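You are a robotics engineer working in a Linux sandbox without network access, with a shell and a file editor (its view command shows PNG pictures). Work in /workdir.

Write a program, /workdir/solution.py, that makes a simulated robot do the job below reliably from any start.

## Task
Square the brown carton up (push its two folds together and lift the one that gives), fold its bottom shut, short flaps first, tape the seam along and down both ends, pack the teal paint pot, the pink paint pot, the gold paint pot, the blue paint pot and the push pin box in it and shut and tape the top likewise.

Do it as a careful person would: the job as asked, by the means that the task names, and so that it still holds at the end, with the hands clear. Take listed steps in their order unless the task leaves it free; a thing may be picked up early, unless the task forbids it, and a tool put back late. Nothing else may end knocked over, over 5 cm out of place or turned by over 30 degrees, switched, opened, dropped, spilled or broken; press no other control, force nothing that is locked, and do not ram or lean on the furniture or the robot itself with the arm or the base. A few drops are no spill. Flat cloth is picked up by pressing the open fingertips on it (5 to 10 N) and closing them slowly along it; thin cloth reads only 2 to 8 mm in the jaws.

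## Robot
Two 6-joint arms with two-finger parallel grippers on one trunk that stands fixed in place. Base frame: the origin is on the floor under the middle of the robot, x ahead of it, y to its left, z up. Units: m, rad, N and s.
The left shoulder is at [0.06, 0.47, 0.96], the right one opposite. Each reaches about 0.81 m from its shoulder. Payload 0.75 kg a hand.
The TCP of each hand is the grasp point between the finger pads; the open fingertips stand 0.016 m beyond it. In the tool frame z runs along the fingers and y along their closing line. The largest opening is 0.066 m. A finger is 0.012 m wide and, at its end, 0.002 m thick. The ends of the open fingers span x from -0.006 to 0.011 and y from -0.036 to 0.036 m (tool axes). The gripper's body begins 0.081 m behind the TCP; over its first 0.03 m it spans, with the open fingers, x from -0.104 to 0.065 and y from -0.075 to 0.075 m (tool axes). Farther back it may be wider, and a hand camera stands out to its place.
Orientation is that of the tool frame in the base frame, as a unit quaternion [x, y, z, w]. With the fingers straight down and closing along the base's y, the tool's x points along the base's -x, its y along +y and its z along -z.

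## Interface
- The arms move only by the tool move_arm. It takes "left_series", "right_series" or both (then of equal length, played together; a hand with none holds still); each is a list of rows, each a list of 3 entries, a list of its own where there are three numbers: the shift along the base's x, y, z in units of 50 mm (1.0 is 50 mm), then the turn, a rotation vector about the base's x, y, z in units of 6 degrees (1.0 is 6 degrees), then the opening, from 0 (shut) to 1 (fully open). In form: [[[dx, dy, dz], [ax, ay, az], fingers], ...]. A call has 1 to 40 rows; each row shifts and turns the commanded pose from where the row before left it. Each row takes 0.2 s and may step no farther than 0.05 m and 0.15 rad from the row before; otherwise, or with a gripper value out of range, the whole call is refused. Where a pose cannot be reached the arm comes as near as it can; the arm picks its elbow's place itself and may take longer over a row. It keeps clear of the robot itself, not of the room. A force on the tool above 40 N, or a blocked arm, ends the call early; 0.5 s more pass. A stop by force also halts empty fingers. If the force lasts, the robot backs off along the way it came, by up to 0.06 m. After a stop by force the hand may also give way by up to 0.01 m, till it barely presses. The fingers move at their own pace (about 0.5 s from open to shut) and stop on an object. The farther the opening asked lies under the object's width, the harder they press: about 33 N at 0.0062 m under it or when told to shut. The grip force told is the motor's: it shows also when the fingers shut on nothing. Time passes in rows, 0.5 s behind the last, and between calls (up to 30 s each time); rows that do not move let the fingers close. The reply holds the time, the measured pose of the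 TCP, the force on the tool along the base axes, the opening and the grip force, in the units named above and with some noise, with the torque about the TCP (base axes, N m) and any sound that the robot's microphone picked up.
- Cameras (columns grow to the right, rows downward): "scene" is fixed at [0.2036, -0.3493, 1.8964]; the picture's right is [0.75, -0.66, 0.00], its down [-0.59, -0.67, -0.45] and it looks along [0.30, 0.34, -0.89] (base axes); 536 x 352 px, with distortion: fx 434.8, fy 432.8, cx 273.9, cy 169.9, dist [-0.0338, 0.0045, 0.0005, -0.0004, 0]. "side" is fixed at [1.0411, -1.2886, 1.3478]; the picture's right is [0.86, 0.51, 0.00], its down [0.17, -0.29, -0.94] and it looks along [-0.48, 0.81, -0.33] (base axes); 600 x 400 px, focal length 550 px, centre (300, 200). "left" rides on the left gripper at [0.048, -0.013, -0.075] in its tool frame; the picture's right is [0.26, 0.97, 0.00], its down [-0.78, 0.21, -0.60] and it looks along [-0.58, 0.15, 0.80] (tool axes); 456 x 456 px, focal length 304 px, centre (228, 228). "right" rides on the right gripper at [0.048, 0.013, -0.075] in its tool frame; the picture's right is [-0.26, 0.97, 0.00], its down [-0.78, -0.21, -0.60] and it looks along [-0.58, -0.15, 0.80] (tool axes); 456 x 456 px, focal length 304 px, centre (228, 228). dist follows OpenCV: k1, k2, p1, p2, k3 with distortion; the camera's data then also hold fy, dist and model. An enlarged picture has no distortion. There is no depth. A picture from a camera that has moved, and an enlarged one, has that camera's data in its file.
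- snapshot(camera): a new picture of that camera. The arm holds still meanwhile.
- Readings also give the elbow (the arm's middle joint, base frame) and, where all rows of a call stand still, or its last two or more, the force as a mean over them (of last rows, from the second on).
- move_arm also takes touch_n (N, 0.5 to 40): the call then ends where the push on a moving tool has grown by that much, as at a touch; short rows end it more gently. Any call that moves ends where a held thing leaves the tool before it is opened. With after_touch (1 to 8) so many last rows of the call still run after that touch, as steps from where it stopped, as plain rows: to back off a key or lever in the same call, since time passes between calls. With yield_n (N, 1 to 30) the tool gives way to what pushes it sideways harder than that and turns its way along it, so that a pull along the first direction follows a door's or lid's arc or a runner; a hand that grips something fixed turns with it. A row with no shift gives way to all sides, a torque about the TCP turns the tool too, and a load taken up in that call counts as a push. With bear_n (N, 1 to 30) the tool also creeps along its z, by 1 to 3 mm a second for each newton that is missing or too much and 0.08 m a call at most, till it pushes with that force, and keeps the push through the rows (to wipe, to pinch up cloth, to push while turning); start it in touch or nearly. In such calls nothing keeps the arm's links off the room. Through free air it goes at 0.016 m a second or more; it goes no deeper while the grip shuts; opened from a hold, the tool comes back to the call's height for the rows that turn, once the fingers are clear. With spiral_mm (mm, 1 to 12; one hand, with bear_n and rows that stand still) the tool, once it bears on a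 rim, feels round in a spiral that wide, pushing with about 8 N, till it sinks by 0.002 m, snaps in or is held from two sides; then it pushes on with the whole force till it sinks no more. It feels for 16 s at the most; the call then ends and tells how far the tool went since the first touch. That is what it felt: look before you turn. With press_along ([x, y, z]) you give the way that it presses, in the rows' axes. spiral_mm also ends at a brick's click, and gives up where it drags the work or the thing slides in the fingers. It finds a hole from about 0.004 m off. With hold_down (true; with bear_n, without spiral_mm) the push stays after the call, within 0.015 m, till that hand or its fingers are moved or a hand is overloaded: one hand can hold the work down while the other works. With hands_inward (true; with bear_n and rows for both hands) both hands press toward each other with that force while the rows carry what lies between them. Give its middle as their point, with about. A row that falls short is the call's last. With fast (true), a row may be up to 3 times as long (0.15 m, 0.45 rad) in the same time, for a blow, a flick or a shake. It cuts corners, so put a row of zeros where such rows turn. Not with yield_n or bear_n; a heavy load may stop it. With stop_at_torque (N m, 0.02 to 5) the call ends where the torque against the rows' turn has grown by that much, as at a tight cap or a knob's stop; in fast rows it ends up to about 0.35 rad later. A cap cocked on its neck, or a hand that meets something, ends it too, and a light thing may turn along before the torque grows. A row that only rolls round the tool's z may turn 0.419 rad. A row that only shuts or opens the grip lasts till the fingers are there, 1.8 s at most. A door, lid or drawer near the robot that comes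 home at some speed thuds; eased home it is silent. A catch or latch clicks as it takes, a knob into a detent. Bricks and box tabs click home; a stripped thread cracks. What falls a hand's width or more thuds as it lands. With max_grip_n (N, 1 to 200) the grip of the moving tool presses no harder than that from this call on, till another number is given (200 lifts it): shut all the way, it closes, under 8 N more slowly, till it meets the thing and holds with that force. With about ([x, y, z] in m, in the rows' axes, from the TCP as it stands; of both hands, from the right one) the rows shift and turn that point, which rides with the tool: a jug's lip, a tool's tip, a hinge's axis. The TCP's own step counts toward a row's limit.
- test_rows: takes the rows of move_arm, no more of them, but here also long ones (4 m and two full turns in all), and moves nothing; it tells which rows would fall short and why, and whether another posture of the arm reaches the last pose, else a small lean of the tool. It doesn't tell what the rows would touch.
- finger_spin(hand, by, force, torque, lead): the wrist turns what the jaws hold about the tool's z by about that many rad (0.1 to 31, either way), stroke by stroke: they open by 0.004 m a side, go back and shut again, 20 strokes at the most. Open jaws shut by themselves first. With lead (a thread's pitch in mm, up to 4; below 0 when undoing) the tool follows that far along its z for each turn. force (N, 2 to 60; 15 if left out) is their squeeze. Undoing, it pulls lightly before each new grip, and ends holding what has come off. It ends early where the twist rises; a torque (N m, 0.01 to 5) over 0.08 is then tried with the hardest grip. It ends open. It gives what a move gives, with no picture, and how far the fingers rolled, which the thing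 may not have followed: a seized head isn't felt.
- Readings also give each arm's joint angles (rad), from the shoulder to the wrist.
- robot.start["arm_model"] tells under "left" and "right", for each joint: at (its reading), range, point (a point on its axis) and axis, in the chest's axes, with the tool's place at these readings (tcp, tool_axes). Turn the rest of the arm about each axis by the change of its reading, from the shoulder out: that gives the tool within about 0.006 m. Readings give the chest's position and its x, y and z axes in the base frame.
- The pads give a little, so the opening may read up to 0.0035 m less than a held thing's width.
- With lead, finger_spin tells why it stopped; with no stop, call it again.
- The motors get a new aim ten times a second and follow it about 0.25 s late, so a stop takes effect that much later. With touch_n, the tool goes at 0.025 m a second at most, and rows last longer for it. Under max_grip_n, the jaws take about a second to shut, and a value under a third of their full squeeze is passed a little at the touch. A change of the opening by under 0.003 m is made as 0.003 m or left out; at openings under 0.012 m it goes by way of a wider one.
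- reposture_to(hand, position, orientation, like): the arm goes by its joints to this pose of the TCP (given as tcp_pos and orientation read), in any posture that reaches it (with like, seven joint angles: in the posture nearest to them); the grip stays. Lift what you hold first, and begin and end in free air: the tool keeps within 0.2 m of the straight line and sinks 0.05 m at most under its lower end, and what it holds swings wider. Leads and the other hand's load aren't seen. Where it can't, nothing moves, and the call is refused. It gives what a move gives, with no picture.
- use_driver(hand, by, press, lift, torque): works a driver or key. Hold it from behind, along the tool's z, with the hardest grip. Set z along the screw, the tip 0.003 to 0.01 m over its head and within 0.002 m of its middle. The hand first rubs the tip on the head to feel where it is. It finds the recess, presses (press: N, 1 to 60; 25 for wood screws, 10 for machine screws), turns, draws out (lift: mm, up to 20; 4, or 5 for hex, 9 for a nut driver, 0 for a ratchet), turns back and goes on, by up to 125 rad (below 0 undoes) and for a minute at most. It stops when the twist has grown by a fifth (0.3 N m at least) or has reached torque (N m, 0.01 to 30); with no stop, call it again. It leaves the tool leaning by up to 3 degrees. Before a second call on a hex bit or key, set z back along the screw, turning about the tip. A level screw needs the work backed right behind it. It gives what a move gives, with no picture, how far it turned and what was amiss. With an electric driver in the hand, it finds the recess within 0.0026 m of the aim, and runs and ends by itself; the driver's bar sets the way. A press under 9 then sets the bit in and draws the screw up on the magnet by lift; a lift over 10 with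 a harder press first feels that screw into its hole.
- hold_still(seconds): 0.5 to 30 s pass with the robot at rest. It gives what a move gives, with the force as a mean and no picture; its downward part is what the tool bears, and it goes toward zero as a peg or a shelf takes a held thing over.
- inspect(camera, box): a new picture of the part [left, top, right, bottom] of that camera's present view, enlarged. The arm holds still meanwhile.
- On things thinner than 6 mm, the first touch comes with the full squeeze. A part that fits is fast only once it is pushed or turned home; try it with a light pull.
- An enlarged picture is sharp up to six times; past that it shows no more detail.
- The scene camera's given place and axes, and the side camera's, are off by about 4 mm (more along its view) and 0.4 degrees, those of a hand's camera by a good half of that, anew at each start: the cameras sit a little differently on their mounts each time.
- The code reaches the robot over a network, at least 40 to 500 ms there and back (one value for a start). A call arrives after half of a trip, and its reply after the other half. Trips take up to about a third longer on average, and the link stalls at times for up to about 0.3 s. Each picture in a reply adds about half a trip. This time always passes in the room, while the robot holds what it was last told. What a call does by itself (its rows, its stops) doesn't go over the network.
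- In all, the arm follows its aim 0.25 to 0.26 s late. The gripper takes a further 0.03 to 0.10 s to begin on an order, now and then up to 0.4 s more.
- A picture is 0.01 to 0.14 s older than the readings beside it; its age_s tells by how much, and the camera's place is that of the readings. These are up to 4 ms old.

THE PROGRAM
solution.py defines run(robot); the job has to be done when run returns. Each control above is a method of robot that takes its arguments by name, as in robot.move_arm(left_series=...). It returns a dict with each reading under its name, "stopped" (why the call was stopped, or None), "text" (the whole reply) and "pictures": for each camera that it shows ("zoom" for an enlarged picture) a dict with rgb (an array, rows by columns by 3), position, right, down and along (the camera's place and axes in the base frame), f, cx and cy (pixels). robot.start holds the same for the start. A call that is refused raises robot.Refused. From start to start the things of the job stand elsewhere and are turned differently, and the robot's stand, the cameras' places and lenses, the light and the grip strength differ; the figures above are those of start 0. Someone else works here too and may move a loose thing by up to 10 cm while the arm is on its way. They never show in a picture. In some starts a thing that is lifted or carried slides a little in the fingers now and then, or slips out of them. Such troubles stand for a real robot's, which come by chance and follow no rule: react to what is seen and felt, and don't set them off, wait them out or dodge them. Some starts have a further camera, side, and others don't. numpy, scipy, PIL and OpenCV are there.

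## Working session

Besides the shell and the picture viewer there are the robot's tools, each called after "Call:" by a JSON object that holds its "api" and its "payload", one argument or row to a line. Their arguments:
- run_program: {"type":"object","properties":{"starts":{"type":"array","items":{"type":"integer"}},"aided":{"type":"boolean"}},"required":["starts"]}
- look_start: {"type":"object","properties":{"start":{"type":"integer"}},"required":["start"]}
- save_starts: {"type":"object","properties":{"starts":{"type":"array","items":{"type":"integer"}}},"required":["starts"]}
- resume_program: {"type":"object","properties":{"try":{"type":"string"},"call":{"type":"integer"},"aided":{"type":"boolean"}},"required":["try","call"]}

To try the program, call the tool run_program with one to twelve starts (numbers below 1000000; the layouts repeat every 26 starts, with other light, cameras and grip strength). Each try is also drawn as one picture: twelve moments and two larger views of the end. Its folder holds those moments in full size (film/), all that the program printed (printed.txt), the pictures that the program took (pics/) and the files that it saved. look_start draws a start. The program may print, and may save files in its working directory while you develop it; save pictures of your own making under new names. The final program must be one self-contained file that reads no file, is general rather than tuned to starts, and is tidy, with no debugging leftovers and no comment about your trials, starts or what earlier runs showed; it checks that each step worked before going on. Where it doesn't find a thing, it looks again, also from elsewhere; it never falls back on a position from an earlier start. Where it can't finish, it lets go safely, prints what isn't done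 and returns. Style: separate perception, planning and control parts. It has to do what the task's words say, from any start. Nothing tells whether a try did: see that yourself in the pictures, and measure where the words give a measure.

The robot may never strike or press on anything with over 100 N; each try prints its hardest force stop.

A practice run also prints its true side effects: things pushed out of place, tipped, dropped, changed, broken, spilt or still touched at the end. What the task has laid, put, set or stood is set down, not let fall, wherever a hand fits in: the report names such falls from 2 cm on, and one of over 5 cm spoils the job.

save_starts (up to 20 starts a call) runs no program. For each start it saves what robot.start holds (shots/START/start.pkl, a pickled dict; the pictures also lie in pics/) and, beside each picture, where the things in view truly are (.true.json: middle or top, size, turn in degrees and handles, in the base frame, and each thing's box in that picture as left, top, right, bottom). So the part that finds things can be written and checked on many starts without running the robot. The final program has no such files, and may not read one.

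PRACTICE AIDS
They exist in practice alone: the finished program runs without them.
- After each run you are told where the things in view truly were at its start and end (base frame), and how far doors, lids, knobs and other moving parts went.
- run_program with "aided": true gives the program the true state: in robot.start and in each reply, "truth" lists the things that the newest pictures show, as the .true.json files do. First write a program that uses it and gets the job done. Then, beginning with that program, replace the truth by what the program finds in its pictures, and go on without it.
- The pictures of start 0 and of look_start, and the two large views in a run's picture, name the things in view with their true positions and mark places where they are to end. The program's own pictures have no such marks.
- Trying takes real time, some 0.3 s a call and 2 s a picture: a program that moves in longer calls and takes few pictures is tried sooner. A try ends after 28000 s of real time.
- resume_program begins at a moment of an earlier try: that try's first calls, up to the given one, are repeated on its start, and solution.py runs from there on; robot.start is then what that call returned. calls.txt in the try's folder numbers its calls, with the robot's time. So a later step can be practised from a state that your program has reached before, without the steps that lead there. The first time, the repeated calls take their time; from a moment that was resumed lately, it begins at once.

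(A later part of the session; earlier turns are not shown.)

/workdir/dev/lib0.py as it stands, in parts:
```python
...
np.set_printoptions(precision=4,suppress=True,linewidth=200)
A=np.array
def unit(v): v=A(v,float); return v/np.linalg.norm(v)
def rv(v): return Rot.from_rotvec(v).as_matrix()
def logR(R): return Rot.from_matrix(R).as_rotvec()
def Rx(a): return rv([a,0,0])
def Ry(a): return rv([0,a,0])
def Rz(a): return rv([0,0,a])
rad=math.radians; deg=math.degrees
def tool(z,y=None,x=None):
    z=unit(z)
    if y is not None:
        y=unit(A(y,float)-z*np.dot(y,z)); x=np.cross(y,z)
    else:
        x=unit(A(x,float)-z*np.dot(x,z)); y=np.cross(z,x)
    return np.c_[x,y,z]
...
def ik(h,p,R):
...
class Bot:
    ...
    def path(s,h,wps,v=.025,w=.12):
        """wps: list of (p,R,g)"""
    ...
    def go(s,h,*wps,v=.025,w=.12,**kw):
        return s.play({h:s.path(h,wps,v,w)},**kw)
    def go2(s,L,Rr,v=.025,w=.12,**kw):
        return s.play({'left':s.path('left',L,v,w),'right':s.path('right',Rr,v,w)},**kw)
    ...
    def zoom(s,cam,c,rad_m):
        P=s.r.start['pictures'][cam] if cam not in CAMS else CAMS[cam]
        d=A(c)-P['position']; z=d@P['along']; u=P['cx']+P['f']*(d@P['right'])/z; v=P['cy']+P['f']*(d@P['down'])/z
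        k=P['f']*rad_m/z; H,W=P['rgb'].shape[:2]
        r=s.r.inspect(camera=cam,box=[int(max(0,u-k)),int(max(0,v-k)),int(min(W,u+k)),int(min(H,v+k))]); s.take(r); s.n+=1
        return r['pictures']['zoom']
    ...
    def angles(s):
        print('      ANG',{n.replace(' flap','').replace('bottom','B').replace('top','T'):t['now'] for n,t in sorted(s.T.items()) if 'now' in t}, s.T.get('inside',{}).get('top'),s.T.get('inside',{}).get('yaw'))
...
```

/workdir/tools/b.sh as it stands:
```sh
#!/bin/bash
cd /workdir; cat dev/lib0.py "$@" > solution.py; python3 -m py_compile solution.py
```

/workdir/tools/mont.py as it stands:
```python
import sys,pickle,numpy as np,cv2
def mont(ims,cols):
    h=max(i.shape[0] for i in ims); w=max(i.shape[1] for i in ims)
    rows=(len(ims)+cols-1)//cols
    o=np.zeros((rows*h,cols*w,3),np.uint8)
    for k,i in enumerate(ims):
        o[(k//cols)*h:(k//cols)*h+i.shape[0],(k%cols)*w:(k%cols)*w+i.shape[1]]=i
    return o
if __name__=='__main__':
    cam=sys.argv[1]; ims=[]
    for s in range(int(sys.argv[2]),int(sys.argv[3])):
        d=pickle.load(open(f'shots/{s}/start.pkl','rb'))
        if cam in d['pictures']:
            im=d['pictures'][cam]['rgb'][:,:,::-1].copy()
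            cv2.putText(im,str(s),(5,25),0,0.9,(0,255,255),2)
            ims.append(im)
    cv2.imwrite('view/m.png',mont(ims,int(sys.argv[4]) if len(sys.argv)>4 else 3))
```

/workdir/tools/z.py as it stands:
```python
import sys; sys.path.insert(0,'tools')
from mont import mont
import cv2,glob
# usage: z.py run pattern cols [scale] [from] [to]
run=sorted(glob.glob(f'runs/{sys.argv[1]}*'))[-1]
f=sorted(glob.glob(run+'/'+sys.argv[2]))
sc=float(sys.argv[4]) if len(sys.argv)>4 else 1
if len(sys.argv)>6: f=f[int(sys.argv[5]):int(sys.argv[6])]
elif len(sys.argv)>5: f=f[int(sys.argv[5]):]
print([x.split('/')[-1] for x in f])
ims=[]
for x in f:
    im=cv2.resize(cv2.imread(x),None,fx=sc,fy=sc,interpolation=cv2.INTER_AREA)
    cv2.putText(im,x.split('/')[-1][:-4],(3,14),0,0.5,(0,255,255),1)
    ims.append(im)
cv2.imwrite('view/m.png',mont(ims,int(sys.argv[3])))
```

View /workdir/view/m.png

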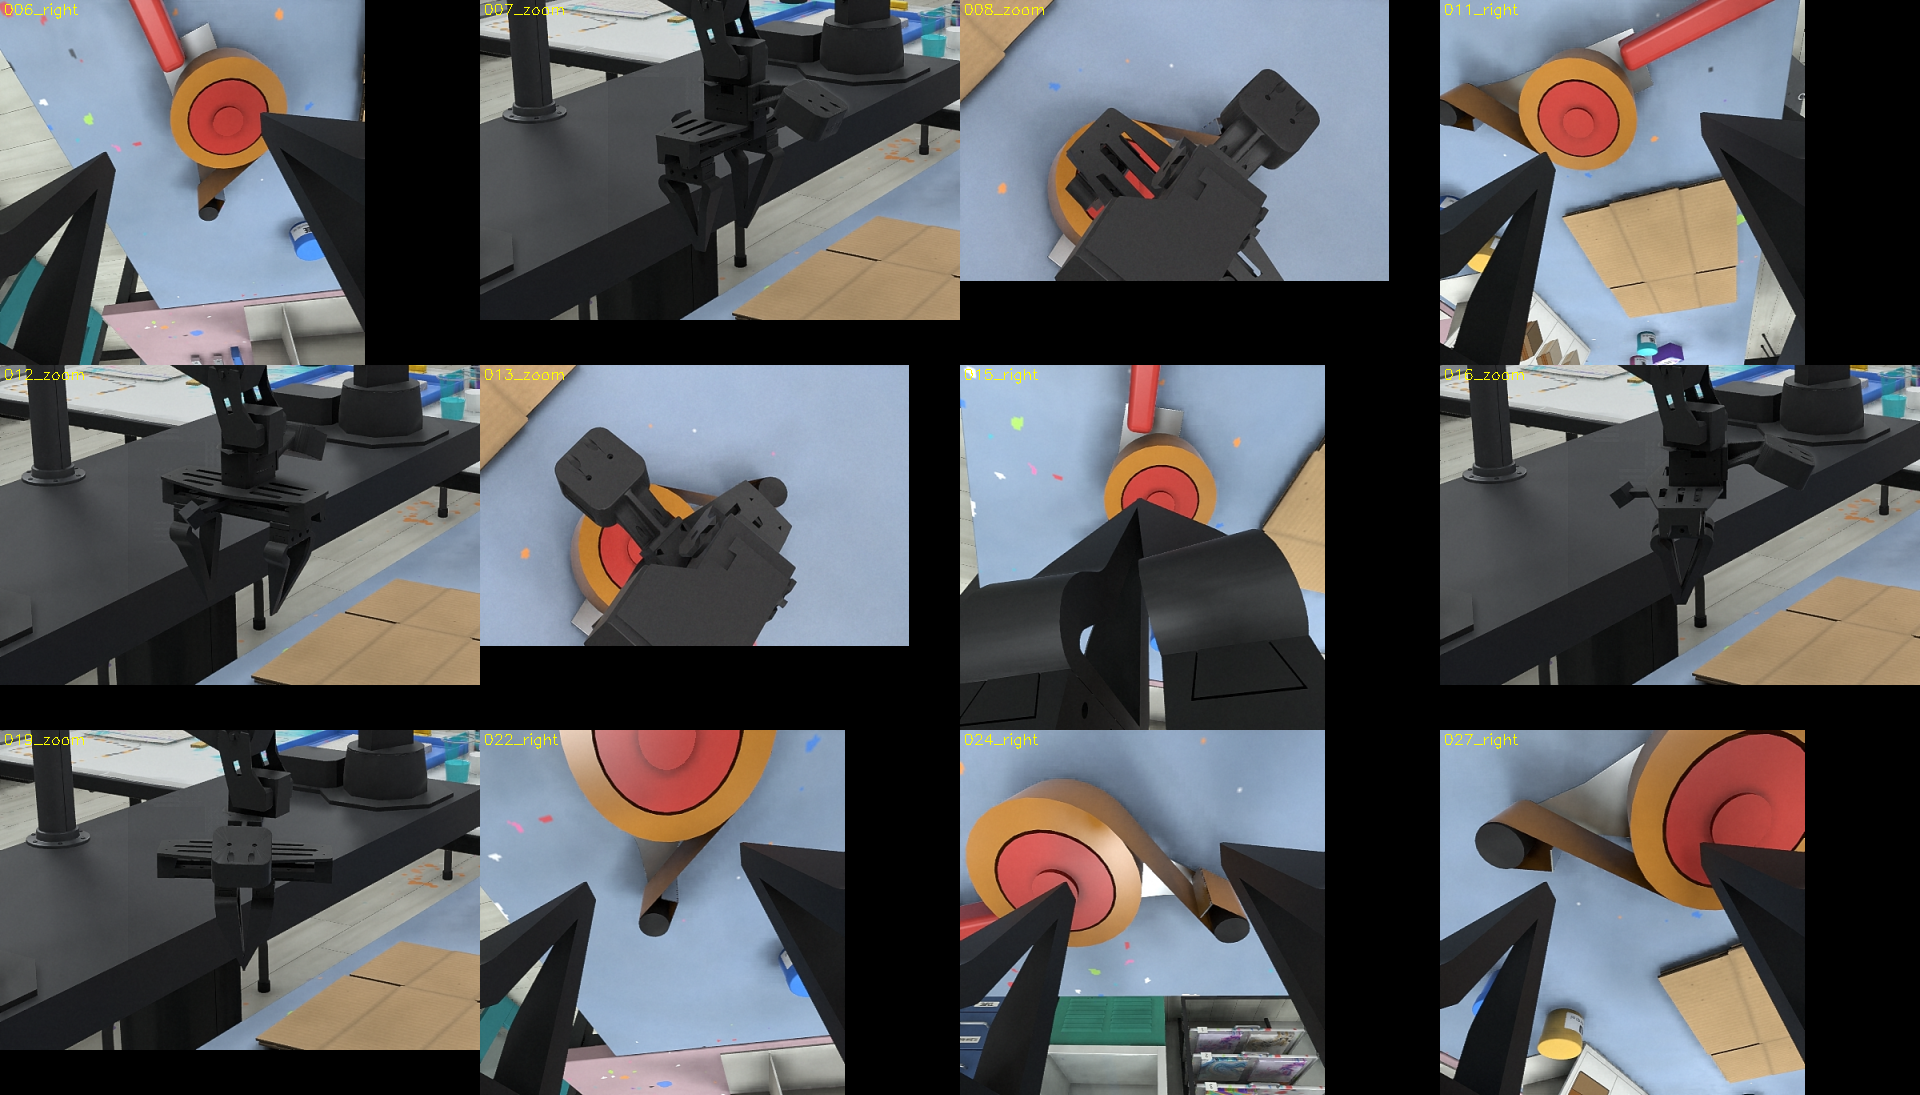

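```bash
cd /workdir; cat > tools/rect.py <<'E'
import json,cv2,numpy as np
def load(f):
    c=json.load(open(f[:-4]+'.json')); c={k:(np.array(v) if isinstance(v,list) else v) for k,v in c.items()}; c['bgr']=cv2.imread(f); return c
def proj(c,P):
    d=P-c['position']; z=d@c['along']; x=d@c['right']/z; y=d@c['down']/z
    if 'dist' in c:
        k1,k2,p1,p2,k3=c['dist']; r=x*x+y*y; s=1+k1*r+k2*r*r+k3*r**3
        x,y=x*s+2*p1*x*y+p2*(r+2*x*x),y*s+p1*(r+2*y*y)+2*p2*x*y
    return np.stack([c['cx']+c['f']*x,c['cy']+c.get('fy',c['f'])*y],-1)
def rect(c,o,ex,ey,xr,yr,ppm,grid=0.01):
    X,Y=np.meshgrid(np.arange(xr[0],xr[1],1/ppm),np.arange(yr[1],yr[0],-1/ppm))
    uv=proj(c,np.array(o)+X[...,None]*ex+Y[...,None]*ey).astype(np.float32)-.5
    im=cv2.remap(c['bgr'],uv[...,0],uv[...,1],cv2.INTER_CUBIC)
    if grid:
        for x in np.arange(np.ceil(xr[0]/grid)*grid,xr[1],grid):
            for y in np.arange(np.ceil(yr[0]/grid)*grid,yr[1],grid):
                u,v=int(round((x-xr[0])*ppm)),int(round((yr[1]-y)*ppm))
                cv2.circle(im,(u,v),1,(0,255,255),-1)
                if round(x/grid)%2==0 and y<yr[0]+grid*.99: cv2.putText(im,f'{x*1e3:.0f}',(u-10,im.shape[0]-3),0,.35,(255,255,255))
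                if round(y/grid)%2==0 and x<xr[0]+grid*.99: cv2.putText(im,f'{y*1e3:.0f}',(2,v+3),0,.35,(255,255,255))
    return im
E
python3 - <<'E'
import sys; sys.path.insert(0,'tools')
from rect import *
a=np.radians(11); ex=np.array([np.cos(a),np.sin(a),0]); ey=np.array([-np.sin(a),np.cos(a),0])
ims=[]
for f,z in [('runs/003_start0/pics/002_zoom.png',.796),('runs/005_start0/pics/011_right.png',.785),('runs/005_start0/pics/024_right.png',.796),('runs/005_start0/pics/027_right.png',.796)]:
    ims.append(rect(load(f),[.432,-.408,z],ex,ey,(-.17,.18),(-.07,.075),2600))
from mont import mont
cv2.imwrite('view/m.png',mont(ims,2))
E
```

```text
(no output)
```

View /workdir/view/m.png

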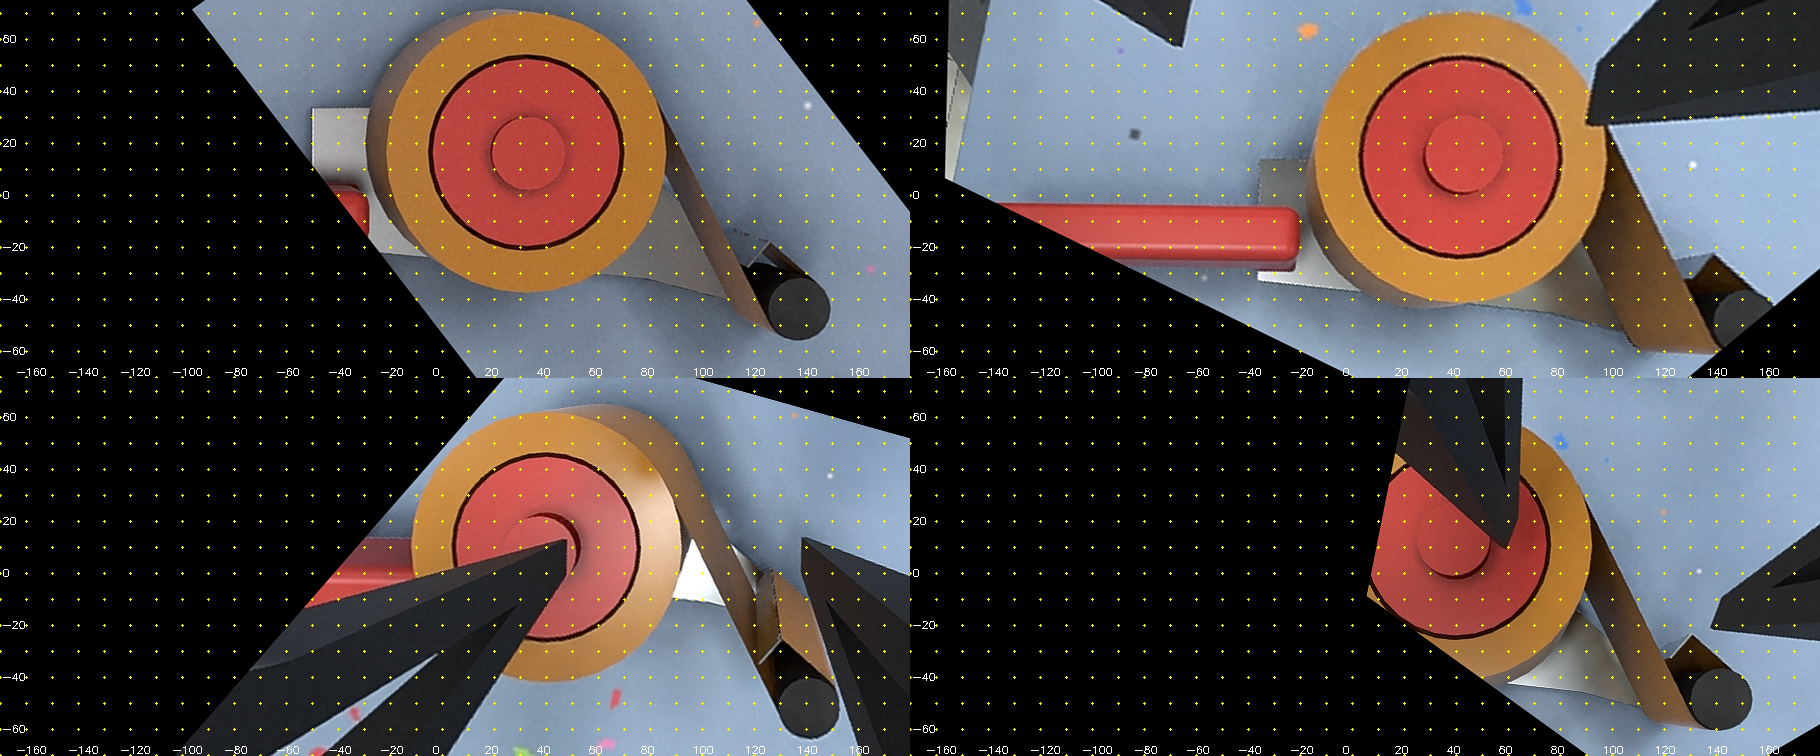

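```bash
cd /workdir; python3 - <<'E'
s=open('dev/lib0.py').read()
s=s.replace("A=np.array\n","A=np.array\nimport builtins\ndef print(*a):\n    with open('log.txt','a') as f: builtins.print(*a,file=f)\n")
open('dev/lib0.py','w').write(s)
E
cat > dev/e2.py <<'E'
def run(robot):
    b=Bot(robot)
    b.angles()
    o=A([.43,.025,.74]); X=A([0,-1,0.]); Y=A([1,0,0.]); Z=A([0,0,1.])
    def C(x,y,z): return o+x*X+y*Y+z*Z
    def tl(a): return -Z*np.cos(rad(a))+X*np.sin(rad(a))
    RL=tool(tl(30),y=Y); RR=tool(tl(-45),y=Y)
    def tip(p,R): return p-R[:,2]*.016
    b.go2([(tip(C(-.125,0,.10),RL),RL,1)],[(tip(C(.28,0,.10),RR),RR,1)])
    b.go2([(tip(C(-.125,0,.02),RL),RL,1)],[(tip(C(.28,0,.02),RR),RR,1)])
    b.go('left',(tip(C(-.125,0,-.01),RL),),v=.004,touch_n=6)
    b.go('right',(tip(C(.28,0,-.01),RR),),v=.004,touch_n=6)
    b.zoom('side',C(.28,0,.02),.06);b.zoom('side',C(-.125,0,.02),.06)
    zl=b.p['left'][2]; zr=b.p['right'][2]
    p=tip(C(-.108,0,0),RL); p[2]=zl; b.go('left',(p,),v=.005)
    p=tip(C(.255,0,0),RR); p[2]=zr; b.go('right',(p,),v=.005)
    b.zoom('side',C(.07,0,.05),.22); b.angles()
    for a in (10,20,40,65,90):
        r=.148
        b.go('right',(tip(C(.10+r*np.cos(rad(a)),0,r*np.sin(rad(a))*(1 if a<50 else .9)),RR),),v=.008)
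        b.zoom('side',C(.07,0,.05),.22); b.angles()
    b.go('right',(tip(C(.2,0,.15),RR),),v=.008)
    b.zoom('side',C(.07,0,.05),.22); b.angles()
E
tools/b.sh dev/e2.py
```

```text
(no output)
```

Call:
{"api": "run_program", "payload": {
  "starts": [16],
  "aided": true
}}

```text
start 16: the program ran to its end; ended at 35 s after 21 calls; force stops 0; side effects: none; picture: runs/006_start16/film.png
truly, at the start (base frame, m): brown carton middle [0.43, 0.025, 0.742], turned -90.0 degrees; teal paint pot middle [0.59, 0.215, 0.76], turned -79.0 degrees; brown carton inside top [0.388, 0.025, 0.818], turned -90.0 degrees; pink paint pot middle [0.57, 0.3, 0.76], turned -76.0 degrees; gold paint pot middle [0.605, -0.285, 0.76], turned -99.0 degrees; blue paint pot middle [0.62, -0.37, 0.76], turned -103.0 degrees; push pin box middle [0.45, 0.28, 0.757], turned -87.0 degrees; brown carton back bottom flap middle [0.344, -0.125, 0.751], turned to 0.0 degrees (shut 90.0, open 0.0); brown carton back wall middle [0.43, -0.125, 0.751], turned to 178.0 degrees (shut 90.0, open 0.0); brown carton left bottom flap middle [0.348, 0.055, 0.748], turned to 0.0 degrees (shut 90.0, open 0.0); brown carton front bottom flap middle [0.344, 0.025, 0.742], turned to 0.0 degrees (shut 90.0, open 0.0); brown carton left wall middle [0.43, 0.055, 0.748], turned to 2.0 degrees (shut 90.0, open 0.0); brown carton back top flap middle [0.516, -0.125, 0.751], turned to 0.0 degrees (shut 90.0, open 0.0); brown carton left top flap middle [0.512, 0.055, 0.748], turned to 0.0 degrees (shut 90.0, open 0.0); brown carton front top flap middle [0.516, 0.025, 0.742], turned to 0.0 degrees (shut 90.0, open 0.0); red tape gun middle [0.442, -0.421, 0.769], turned 10.0 degrees
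truly, at the end (base frame, m): brown carton middle [0.43, 0.025, 0.742], turned -90.0 degrees; teal paint pot middle [0.59, 0.215, 0.76], turned -79.0 degrees; brown carton inside top [0.388, 0.025, 0.818], turned -90.0 degrees; pink paint pot middle [0.57, 0.3, 0.76], turned -76.0 degrees; gold paint pot middle [0.605, -0.285, 0.76], turned -99.0 degrees; blue paint pot middle [0.62, -0.37, 0.76], turned -103.0 degrees; push pin box middle [0.45, 0.28, 0.757], turned -87.0 degrees; brown carton left wall middle [0.43, 0.055, 0.748], turned to 2.0 degrees (shut 90.0, open 0.0); brown carton left top flap middle [0.512, 0.055, 0.748], turned to 0.0 degrees (shut 90.0, open 0.0); brown carton left bottom flap middle [0.348, 0.055, 0.748], turned to 0.0 degrees (shut 90.0, open 0.0); brown carton front top flap middle [0.516, 0.025, 0.742], turned to 0.0 degrees (shut 90.0, open 0.0); brown carton front bottom flap middle [0.344, 0.025, 0.742], turned to 0.0 degrees (shut 90.0, open 0.0); brown carton back wall middle [0.43, -0.125, 0.751], turned to 178.0 degrees (shut 90.0, open 0.0); brown carton back bottom flap middle [0.344, -0.125, 0.751], turned to 0.0 degrees (shut 90.0, open 0.0); brown carton back top flap middle [0.516, -0.125, 0.751], turned to 0.0 degrees (shut 90.0, open 0.0); red tape gun middle [0.451, -0.42, 0.769], turned 8.0 degrees
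truly, parts that move: brown carton back bottom flap turns from 90 (shut) to 0 (open) degrees: 0 at the start, 0 to 0 on the way, 0 at the end; brown carton back wall turns from 90 (shut) to 0 (open) degrees: 178 at the start, 178 to 178 on the way, 178 at the end; brown carton left bottom flap turns from 90 (shut) to 0 (open) degrees: 0 at the start, 0 to 0 on the way, 0 at the end; brown carton front bottom flap turns from 90 (shut) to 0 (open) degrees: 0 at the start, 0 to 0 on the way, 0 at the end; brown carton left wall turns from 90 (shut) to 0 (open) degrees: 2 at the start, 2 to 2 on the way, 2 at the end; brown carton back top flap turns from 90 (shut) to 0 (open) degrees: 0 at the start, 0 to 0 on the way, 0 at the end; brown carton left top flap turns from 90 (shut) to 0 (open) degrees: 0 at the start, 0 to 0 on the way, 0 at the end; brown carton front top flap turns from 90 (shut) to 0 (open) degrees: 0 at the start, 0 to 0 on the way, 0 at the end
```

```bash
cd /workdir; cat runs/006*/log.txt; python3 tools/z.py 006 'pics/*zoom.png' 3 0.8
```

```text
      ANG {'back B': 0.0, 'back T': 0.0, 'back wall': 178.0, 'front B': 0.0, 'front T': 0.0, 'left B': 0.0, 'left T': 0.0, 'left wall': 2.0} [0.388, 0.025, 0.818] -90.0
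#1 t=3.7 l p [0.4247 0.1597 0.8537] err [-5.3  1.7 -0.2] [-0.1  2.1 -0.7] F [-6.6  3.   1.4] w 0.066 q [-0.52  0.46  1.75 -0.67  0.82  1.5 ]
#1 t=3.7 r p [ 0.4295 -0.2643  0.8581] err [-0.5  2.   6.8] [-1.3 -0.5 -0. ] F [0.8 1.2 3. ] w 0.066 q [0.18 0.37 2.   1.03 0.91 1.03]
#2 t=5.5 l p [0.4282 0.158  0.7786] err [-1.8  0.   4.7] [-0.5  1.5 -0.7] F [ 0.3 -0.5  2.8] w 0.066 q [-0.51  0.62  1.76 -0.82  0.68  1.7 ]
#2 t=5.5 r p [ 0.4357 -0.2636  0.7974] err [ 5.7  2.7 26.1] [-0.6 -2.1 -0.9] F [-14.   -3.   36.4] w 0.066 q [0.18 0.54 2.   1.19 0.82 0.8 ]
#3 t=8.2 l p [0.4266 0.1594 0.7554] err [-3.4  1.4 11.5] [-0.5  1.8 -1. ] F [-0.3  0.   0.5] w 0.066 q [-0.51  0.68  1.76 -0.87  0.65  1.76]
   STOPPED stopped in row 8 (left hand): the force on the tool changed by as much as was asked; the commanded pose now lies on the row's line, as far along as the tool got
#4 t=9.8 r p [ 0.4375 -0.2626  0.7981] err [ 7.5  3.7 56.8] [-0.5 -2.6 -1.1] F [0.3 0.4 0.2] w 0.066 q [0.18 0.54 2.   1.2  0.82 0.79]
   STOPPED stopped in row 3 (right hand): the force on the tool changed by as much as was asked; the commanded pose now lies on the row's line, as far along as the tool got
#7 t=13.0 l p [0.4309 0.1444 0.7572] err [0.9 3.4 1.6] [ 0.2 -0.3  0.2] F [-5.8  3.9  2.5] w 0.066 q [-0.54  0.7   1.71 -0.84  0.65  1.7 ]
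#8 t=15.0 r p [ 0.431  -0.2433  0.7972] err [ 1.  -2.  -0.9] [-0.1  0.3  0. ] F [ 3.2  0.  -2.1] w 0.066 q [0.24 0.53 2.01 1.24 0.79 0.8 ]
      ANG {'back B': 0.0, 'back T': 0.0, 'back wall': 178.0, 'front B': 0.0, 'front T': 0.0, 'left B': 0.0, 'left T': 0.0, 'left wall': 2.0} [0.388, 0.025, 0.818] -90.0
#10 t=17.5 r p [ 0.4366 -0.2333  0.7956] err [ 6.6 -1.2 18.6] [ 0.3 -1.3 -0.6] F [-12.5  -4.   29.8] w 0.066 q [0.26 0.55 2.   1.3  0.76 0.76]
      ANG {'back B': 0.0, 'back T': 0.0, 'back wall': 178.0, 'front B': 0.0, 'front T': 0.0, 'left B': 0.0, 'left T': 0.0, 'left wall': 2.0} [0.388, 0.025, 0.818] -90.0
#12 t=20.0 r p [ 0.4293 -0.2287  0.7955] err [-0.7 -3.3 -6.4] [-0.3  0.8 -0.4] F [ 2.7  0.4 -4.1] w 0.066 q [0.28 0.54 2.   1.25 0.77 0.84]
      ANG {'back B': 0.0, 'back T': 0.0, 'back wall': 178.0, 'front B': 0.0, 'front T': 0.0, 'left B': 0.0, 'left T': 0.0, 'left wall': 2.0} [0.388, 0.025, 0.818] -90.0
#14 t=23.2 r p [ 0.4265 -0.2038  0.8377] err [-3.5 -4.1 -8.7] [-0.7  1.4 -0.3] F [-0.8 -0.9 -4.2] w 0.066 q [0.34 0.44 1.97 1.15 0.78 1.04]
      ANG {'back B': 0.0, 'back T': 0.0, 'back wall': 178.0, 'front B': 0.0, 'front T': 0.0, 'left B': 0.0, 'left T': 0.0, 'left wall': 2.0} [0.388, 0.025, 0.818] -90.0
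#16 t=26.6 r p [ 0.4274 -0.1526  0.8617] err [ -2.6  -3.7 -10.3] [-0.9  1.6 -0.1] F [-0.8 -0.4 -4.2] w 0.066 q [0.46 0.44 1.87 1.09 0.75 1.24]
      ANG {'back B': 0.0, 'back T': 0.0, 'back wall': 178.0, 'front B': 0.0, 'front T': 0.0, 'left B': 0.0, 'left T': 0.0, 'left wall': 2.0} [0.388, 0.025, 0.818] -90.0
#18 t=30.0 r p [ 0.4291 -0.09    0.8825] err [-0.9 -3.7 -2. ] [-0.6  0.5 -0.1] F [-6.  -4.7  0.2] w 0.066 q [0.59 0.47 1.72 1.02 0.71 1.44]
      ANG {'back B': 0.0, 'back T': 0.0, 'back wall': 178.0, 'front B': 0.0, 'front T': 0.0, 'left B': 0.0, 'left T': 0.0, 'left wall': 2.0} [0.388, 0.025, 0.818] -90.0
#20 t=34.3 r p [ 0.4305 -0.1849  0.8966] err [ 0.5  1.4 -4.7] [-0.4  1.1 -0.2] F [ 6.1  3.3 -3.4] w 0.066 q [0.38 0.33 1.9  1.02 0.84 1.27]
      ANG {'back B': 0.0, 'back T': 0.0, 'back wall': 178.0, 'front B': 0.0, 'front T': 0.0, 'left B': 0.0, 'left T': 0.0, 'left wall': 2.0} [0.388, 0.025, 0.818] -90.0
['006_zoom.png', '007_zoom.png', '011_zoom.png', '014_zoom.png', '016_zoom.png', '019_zoom.png', '021_zoom.png', '024_zoom.png', '026_zoom.png']
```

View /workdir/view/m.png

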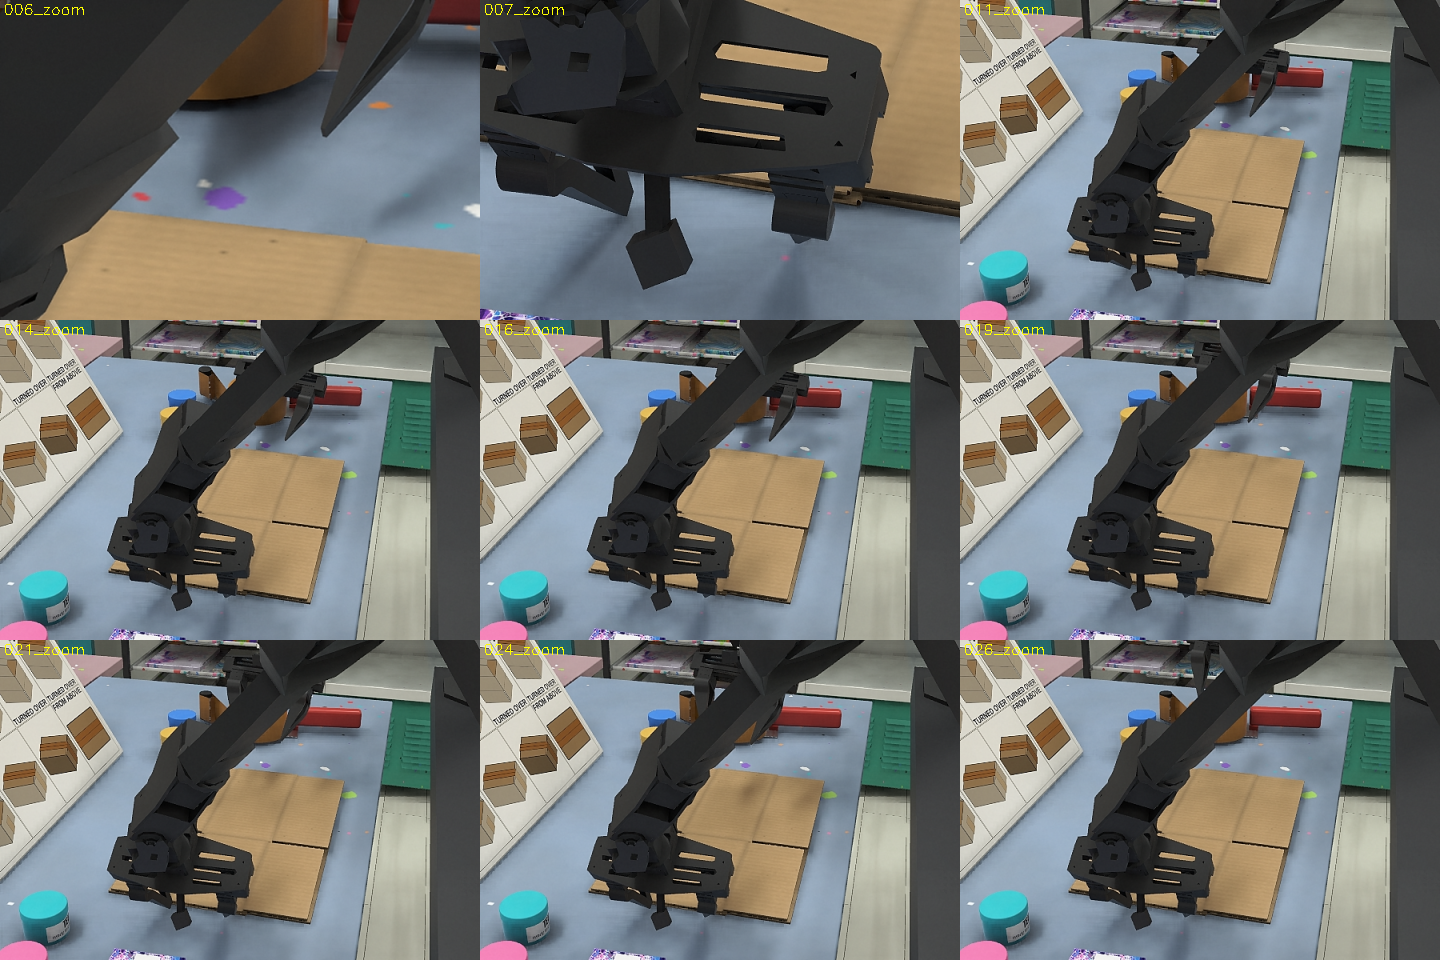

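```bash
cd /workdir; python3 - <<'E'
import sys; sys.path.insert(0,'tools'); sys.path.insert(0,'dev')
from rect import *
from lib0 import Rz,tool,A
from mont import mont
D=tool([0,0,-1],y=[0,1,0])
ims=[]
for f,p,a,ax in [('016',[0.4192,-0.4218,0.9312],.55,0),('019',[0.4155,-0.4225,0.9298],-1.02,1),('012',[0.4181,-0.4196,0.9314],1.57,1),('007',[0.4191,-0.4205,0.9357],0,0)]:
    R=Rz(a)@D
    c=load(f'runs/005_start0/pics/{f}_zoom.png'); c['bgr']=(255*(c['bgr']/255.)**.5).astype(np.uint8)
    ims.append(rect(c,p,R[:,ax],-R[:,2],(-.115,.10),(-.03,.2),2200))
cv2.imwrite('view/m.png',mont(ims,4))
E
```

```text
(no output)
```

View /workdir/view/m.png

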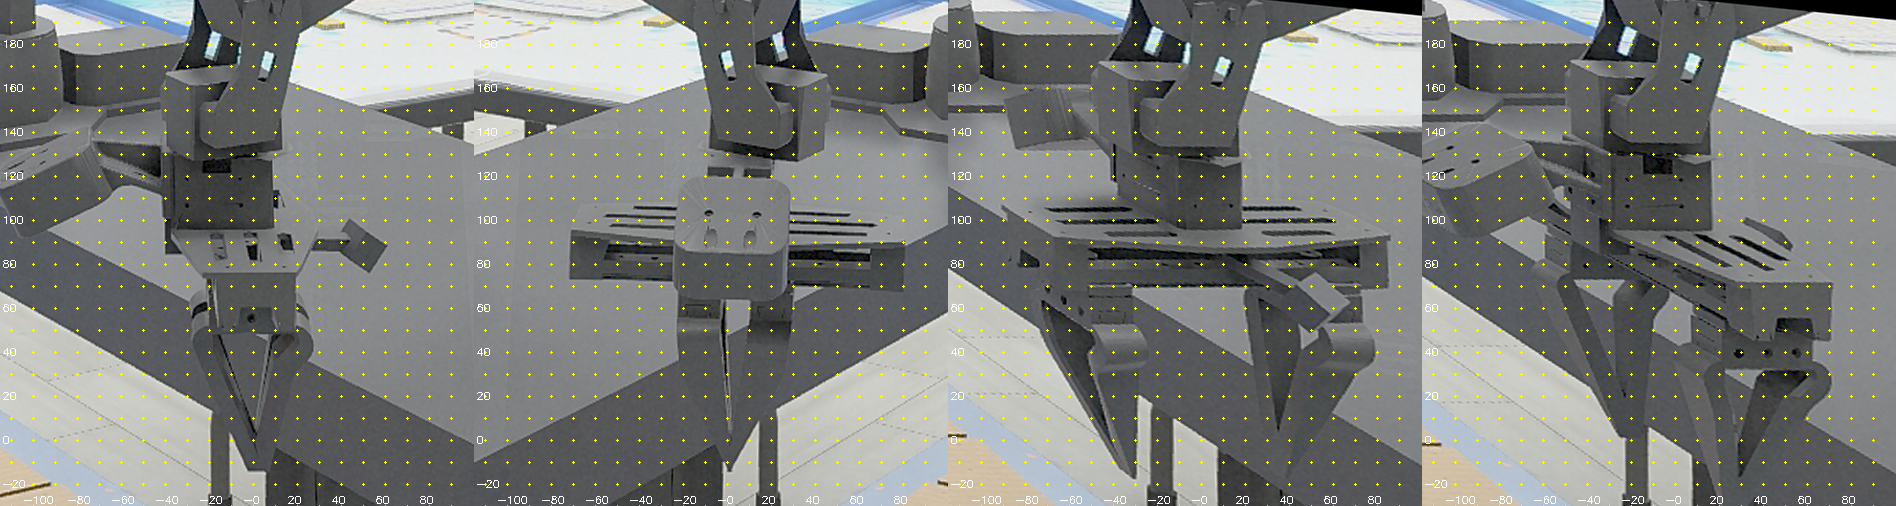

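```bash
cd /workdir; sed -i 's/RL=tool(tl(30),y=Y); RR=tool(tl(-45),y=Y)/RL=tool(tl(25),y=Y); RR=tool(tl(-20),y=-Y)/; s/b.zoom(.side.,C(.28,0,.02),.06);b.zoom(.side.,C(-.125,0,.02),.06)//; s/b.zoom(.side./b.zoom("scene"/g' dev/e2.py; python3 - <<'E'
import sys; sys.path.insert(0,'/workdir/dev')
import os; os.chdir('/tmp')
from lib0 import *
import builtins
X=A([0,-1,0.]); Y=A([1,0,0.]); Z=A([0,0,1.])
def tl(a): return -Z*np.cos(rad(a))+X*np.sin(rad(a))
for y in (Y,-Y): builtins.print(ik('right',[.43,-.25,.76],tool(tl(-20),y=y)),ik('left',[.43,.15,.76],tool(tl(25),y=y)))
E
tools/b.sh dev/e2.py
```

```text
[array([0.3889, 0.5649, 1.897 , 0.5737, 0.6226, 1.4986]), array([ 0.3889,  0.5649,  1.897 , -2.5679, -0.6226, -1.643 ])] [array([-0.5668,  0.6648,  1.7186, -0.661 ,  0.6196,  1.523 ]), array([-0.5668,  0.6648,  1.7186,  2.4806, -0.6196, -1.6186])]
[array([ 0.3889,  0.5649,  1.897 ,  0.5737,  0.6226, -1.643 ]), array([ 0.3889,  0.5649,  1.897 , -2.5679, -0.6226,  1.4986])] [array([-0.5668,  0.6648,  1.7186, -0.661 ,  0.6196, -1.6186]), array([-0.5668,  0.6648,  1.7186,  2.4806, -0.6196,  1.523 ])]
```

Call:
{"api": "run_program", "payload": {
  "starts": [17],
  "aided": true
}}

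```text
start 17: the program ran to its end; ended at 27 s after 19 calls; force stops 0; side effects: none; picture: runs/007_start17/film.png
truly, at the start (base frame, m): brown carton middle [0.43, 0.025, 0.742], turned -90.0 degrees; teal paint pot middle [0.59, 0.215, 0.76], turned -79.0 degrees; brown carton inside top [0.388, 0.025, 0.818], turned -90.0 degrees; pink paint pot middle [0.57, 0.3, 0.76], turned -76.0 degrees; gold paint pot middle [0.605, -0.285, 0.76], turned -99.0 degrees; blue paint pot middle [0.62, -0.37, 0.76], turned -103.0 degrees; push pin box middle [0.45, 0.28, 0.757], turned -87.0 degrees; brown carton left bottom flap middle [0.348, 0.055, 0.748], turned to 0.0 degrees (shut 90.0, open 0.0); brown carton back bottom flap middle [0.344, -0.125, 0.751], turned to 0.0 degrees (shut 90.0, open 0.0); brown carton left wall middle [0.43, 0.055, 0.748], turned to 2.0 degrees (shut 90.0, open 0.0); brown carton front bottom flap middle [0.344, 0.025, 0.742], turned to 0.0 degrees (shut 90.0, open 0.0); brown carton back wall middle [0.43, -0.125, 0.751], turned to 178.0 degrees (shut 90.0, open 0.0); brown carton left top flap middle [0.512, 0.055, 0.748], turned to 0.0 degrees (shut 90.0, open 0.0); brown carton front top flap middle [0.516, 0.025, 0.742], turned to 0.0 degrees (shut 90.0, open 0.0); brown carton back top flap middle [0.516, -0.125, 0.751], turned to 0.0 degrees (shut 90.0, open 0.0); red tape gun middle [0.442, -0.421, 0.769], turned 10.0 degrees
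truly, at the end (base frame, m): brown carton middle [0.431, 0.028, 0.742], turned -91.0 degrees; teal paint pot middle [0.59, 0.215, 0.76], turned -79.0 degrees; brown carton inside top [0.389, 0.028, 0.818], turned -91.0 degrees; pink paint pot middle [0.57, 0.3, 0.76], turned -76.0 degrees; gold paint pot middle [0.605, -0.285, 0.76], turned -99.0 degrees; blue paint pot middle [0.62, -0.37, 0.76], turned -103.0 degrees; push pin box middle [0.45, 0.28, 0.757], turned -87.0 degrees; brown carton left wall middle [0.432, 0.058, 0.748], turned to 2.0 degrees (shut 90.0, open 0.0); brown carton left bottom flap middle [0.349, 0.059, 0.748], turned to 0.0 degrees (shut 90.0, open 0.0); brown carton left top flap middle [0.514, 0.056, 0.748], turned to 0.0 degrees (shut 90.0, open 0.0); brown carton front bottom flap middle [0.345, 0.029, 0.742], turned to 0.0 degrees (shut 90.0, open 0.0); brown carton front top flap middle [0.517, 0.026, 0.742], turned to 0.0 degrees (shut 90.0, open 0.0); brown carton back wall middle [0.429, -0.122, 0.751], turned to 178.0 degrees (shut 90.0, open 0.0); brown carton back top flap middle [0.515, -0.124, 0.751], turned to 0.0 degrees (shut 90.0, open 0.0); brown carton back bottom flap middle [0.343, -0.121, 0.751], turned to 0.0 degrees (shut 90.0, open 0.0); red tape gun middle [0.442, -0.421, 0.769], turned 10.0 degrees
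truly, parts that move: brown carton left bottom flap turns from 90 (shut) to 0 (open) degrees: 0 at the start, 0 to 0 on the way, 0 at the end; brown carton back bottom flap turns from 90 (shut) to 0 (open) degrees: 0 at the start, 0 to 0 on the way, 0 at the end; brown carton left wall turns from 90 (shut) to 0 (open) degrees: 2 at the start, 2 to 2 on the way, 2 at the end; brown carton front bottom flap turns from 90 (shut) to 0 (open) degrees: 0 at the start, 0 to 0 on the way, 0 at the end; brown carton back wall turns from 90 (shut) to 0 (open) degrees: 178 at the start, 178 to 178 on the way, 178 at the end; brown carton left top flap turns from 90 (shut) to 0 (open) degrees: 0 at the start, 0 to 0 on the way, 0 at the end; brown carton front top flap turns from 90 (shut) to 0 (open) degrees: 0 at the start, 0 to 0 on the way, 0 at the end; brown carton back top flap turns from 90 (shut) to 0 (open) degrees: 0 at the start, 0 to 0 on the way, 0 at the end
```

```bash
cd /workdir; cut -c1-150 runs/007*/log.txt; python3 tools/z.py 007 'pics/*zoom.png' 4 0.7; ls runs/007*/film
```

```text
      ANG {'back B': 0.0, 'back T': 0.0, 'back wall': 178.0, 'front B': 0.0, 'front T': 0.0, 'left B': 0.0, 'left T': 0.0, 'left wall': 2.0} [0.388, 0
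#1 t=3.4 l p [0.4239 0.1606 0.8536] err [-6.1  3.8 -0.9] [-0.   1.8 -0.2] F [-6.5  2.6  2.3] w 0.0661 q [-0.55  0.46  1.71 -0.53  0.84  1.36]
#1 t=3.4 r p [ 0.4237 -0.259   0.8577] err [-6.3  1.5  2.7] [0.4 1.8 0.3] F [-2.6  0.   1.7] w 0.0661 q [ 0.36  0.34  1.87  0.45  0.88 -1.49]
#2 t=4.8 l p [0.4289 0.1579 0.7791] err [-1.1  1.1  4.6] [-0.5  1.2 -0.4] F [ 0.3 -0.7  2.2] w 0.0661 q [-0.55  0.62  1.73 -0.65  0.68  1.51]
#2 t=4.8 r p [ 0.4257 -0.2593  0.7805] err [-4.3  1.2  5.5] [0.7 1.4 0.5] F [-0.1  1.8  2.6] w 0.0661 q [ 0.36  0.51  1.91  0.56  0.69 -1.65]
#3 t=7.1 l p [0.4285 0.1584 0.7575] err [-1.5  1.6 13. ] [-0.7  1.4 -0.2] F [ 0.6 -0.1  2.5] w 0.0653 q [-0.54  0.67  1.73 -0.69  0.64  1.57]
   STOPPED stopped in row 8 (left hand): the force on the tool changed by as much as was asked; the commanded pose now lies on the row's line, as far 
#4 t=9.5 r p [ 0.4258 -0.2595  0.7566] err [-4.2  1.  11.6] [0.9 1.4 0.4] F [-2.   0.3  0.4] w 0.0659 q [ 0.36  0.57  1.91  0.61  0.64 -1.7 ]
   STOPPED stopped in row 8 (right hand): the force on the tool changed by as much as was asked; the commanded pose now lies on the row's line, as far
#5 t=11.0 l p [0.4292 0.1423 0.7592] err [-0.8  2.5  1.7] [-0.1 -0.1  0. ] F [-5.7  4.1  2.7] w 0.0661 q [-0.57  0.68  1.69 -0.67  0.65  1.52]
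#6 t=12.6 r p [ 0.4294 -0.2389  0.7588] err [-0.6 -3.4  2.2] [-0.1 -0.1 -0. ] F [-4.8 -2.6  2.7] w 0.0661 q [ 0.4   0.59  1.86  0.58  0.65 -1.63]
      ANG {'back B': 0.0, 'back T': 0.0, 'back wall': 178.0, 'front B': 0.0, 'front T': 0.0, 'left B': 0.0, 'left T': 0.0, 'left wall': 2.0} [0.388, 0
#8 t=14.2 r p [ 0.4258 -0.2312  0.7724] err [-4.2 -5.  -8.3] [-0.7  1.  -0.1] F [ 0.2  0.5 -4.3] w 0.0661 q [ 0.43  0.56  1.85  0.54  0.7  -1.56]
      ANG {'back B': 0.0, 'back T': 0.0, 'back wall': 178.0, 'front B': 0.0, 'front T': 0.0, 'left B': 0.0, 'left T': 0.0, 'left wall': 2.0} [0.389, 0
#10 t=15.9 r p [ 0.4268 -0.2244  0.7958] err [-3.2 -4.9 -9.9] [-0.8  1.1 -0.1] F [ 0.2 -0.4 -4.8] w 0.0661 q [ 0.44  0.52  1.83  0.5   0.75 -1.49]
      ANG {'back B': 0.0, 'back T': 0.0, 'back wall': 178.0, 'front B': 0.0, 'front T': 0.0, 'left B': 0.0, 'left T': 0.0, 'left wall': 2.0} [0.389, 0
#12 t=18.1 r p [ 0.4281 -0.1973  0.8393] err [ -1.9  -3.5 -10.9] [-1.   1.1  0.1] F [ 1.1 -1.5 -4.1] w 0.0661 q [ 0.5   0.46  1.74  0.44  0.86 -1.35]
      ANG {'back B': 0.0, 'back T': 0.0, 'back wall': 178.0, 'front B': 0.0, 'front T': 0.0, 'left B': 0.0, 'left T': 0.0, 'left wall': 2.0} [0.389, 0
#14 t=20.5 r p [ 0.431  -0.1452  0.8746] err [ 1.  -2.2 -1.2] [-0.5 -0.   0. ] F [-6.3 -5.1  0.5] w 0.0661 q [ 0.6   0.47  1.58  0.38  0.94 -1.18]
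      ANG {'back B': 0.0, 'back T': 0.0, 'back wall': 178.0, 'front B': 0.0, 'front T': 0.0, 'left B': 0.0, 'left T': 0.0, 'left wall': 2.0} [0.389, 0
#16 t=23.0 r p [ 0.4323 -0.0842  0.8859] err [ 2.3 -3.7 -2.3] [-0.7 -0.   0. ] F [-6.2 -5.7  0.3] w 0.0661 q [ 0.7   0.57  1.36  0.34  1.02 -1.03]
      ANG {'back B': 0.0, 'back T': 0.0, 'back wall': 178.0, 'front B': 0.0, 'front T': 0.0, 'left B': 0.0, 'left T': 0.0, 'left wall': 2.0} [0.389, 0
#18 t=26.4 r p [ 0.4319 -0.1783  0.8984] err [ 1.9  2.2 -6.6] [-0.8  0.5  0.2] F [ 6.5  5.1 -2.2] w 0.0661 q [ 0.53  0.39  1.63  0.38  1.01 -1.23]
      ANG {'back B': 0.0, 'back T': 0.0, 'back wall': 178.0, 'front B': 0.0, 'front T': 0.0, 'left B': 0.0, 'left T': 0.0, 'left wall': 2.0} [0.389, 0
['009_zoom.png', '011_zoom.png', '013_zoom.png', '016_zoom.png', '018_zoom.png', '020_zoom.png', '023_zoom.png']
00_0s.png
01_0s.png
02_7s.png
03_7s.png
04_13s.png
05_13s.png
06_18s.png
07_18s.png
08_23s.png
09_23s.png
10_27s.png
11_27s.png
```

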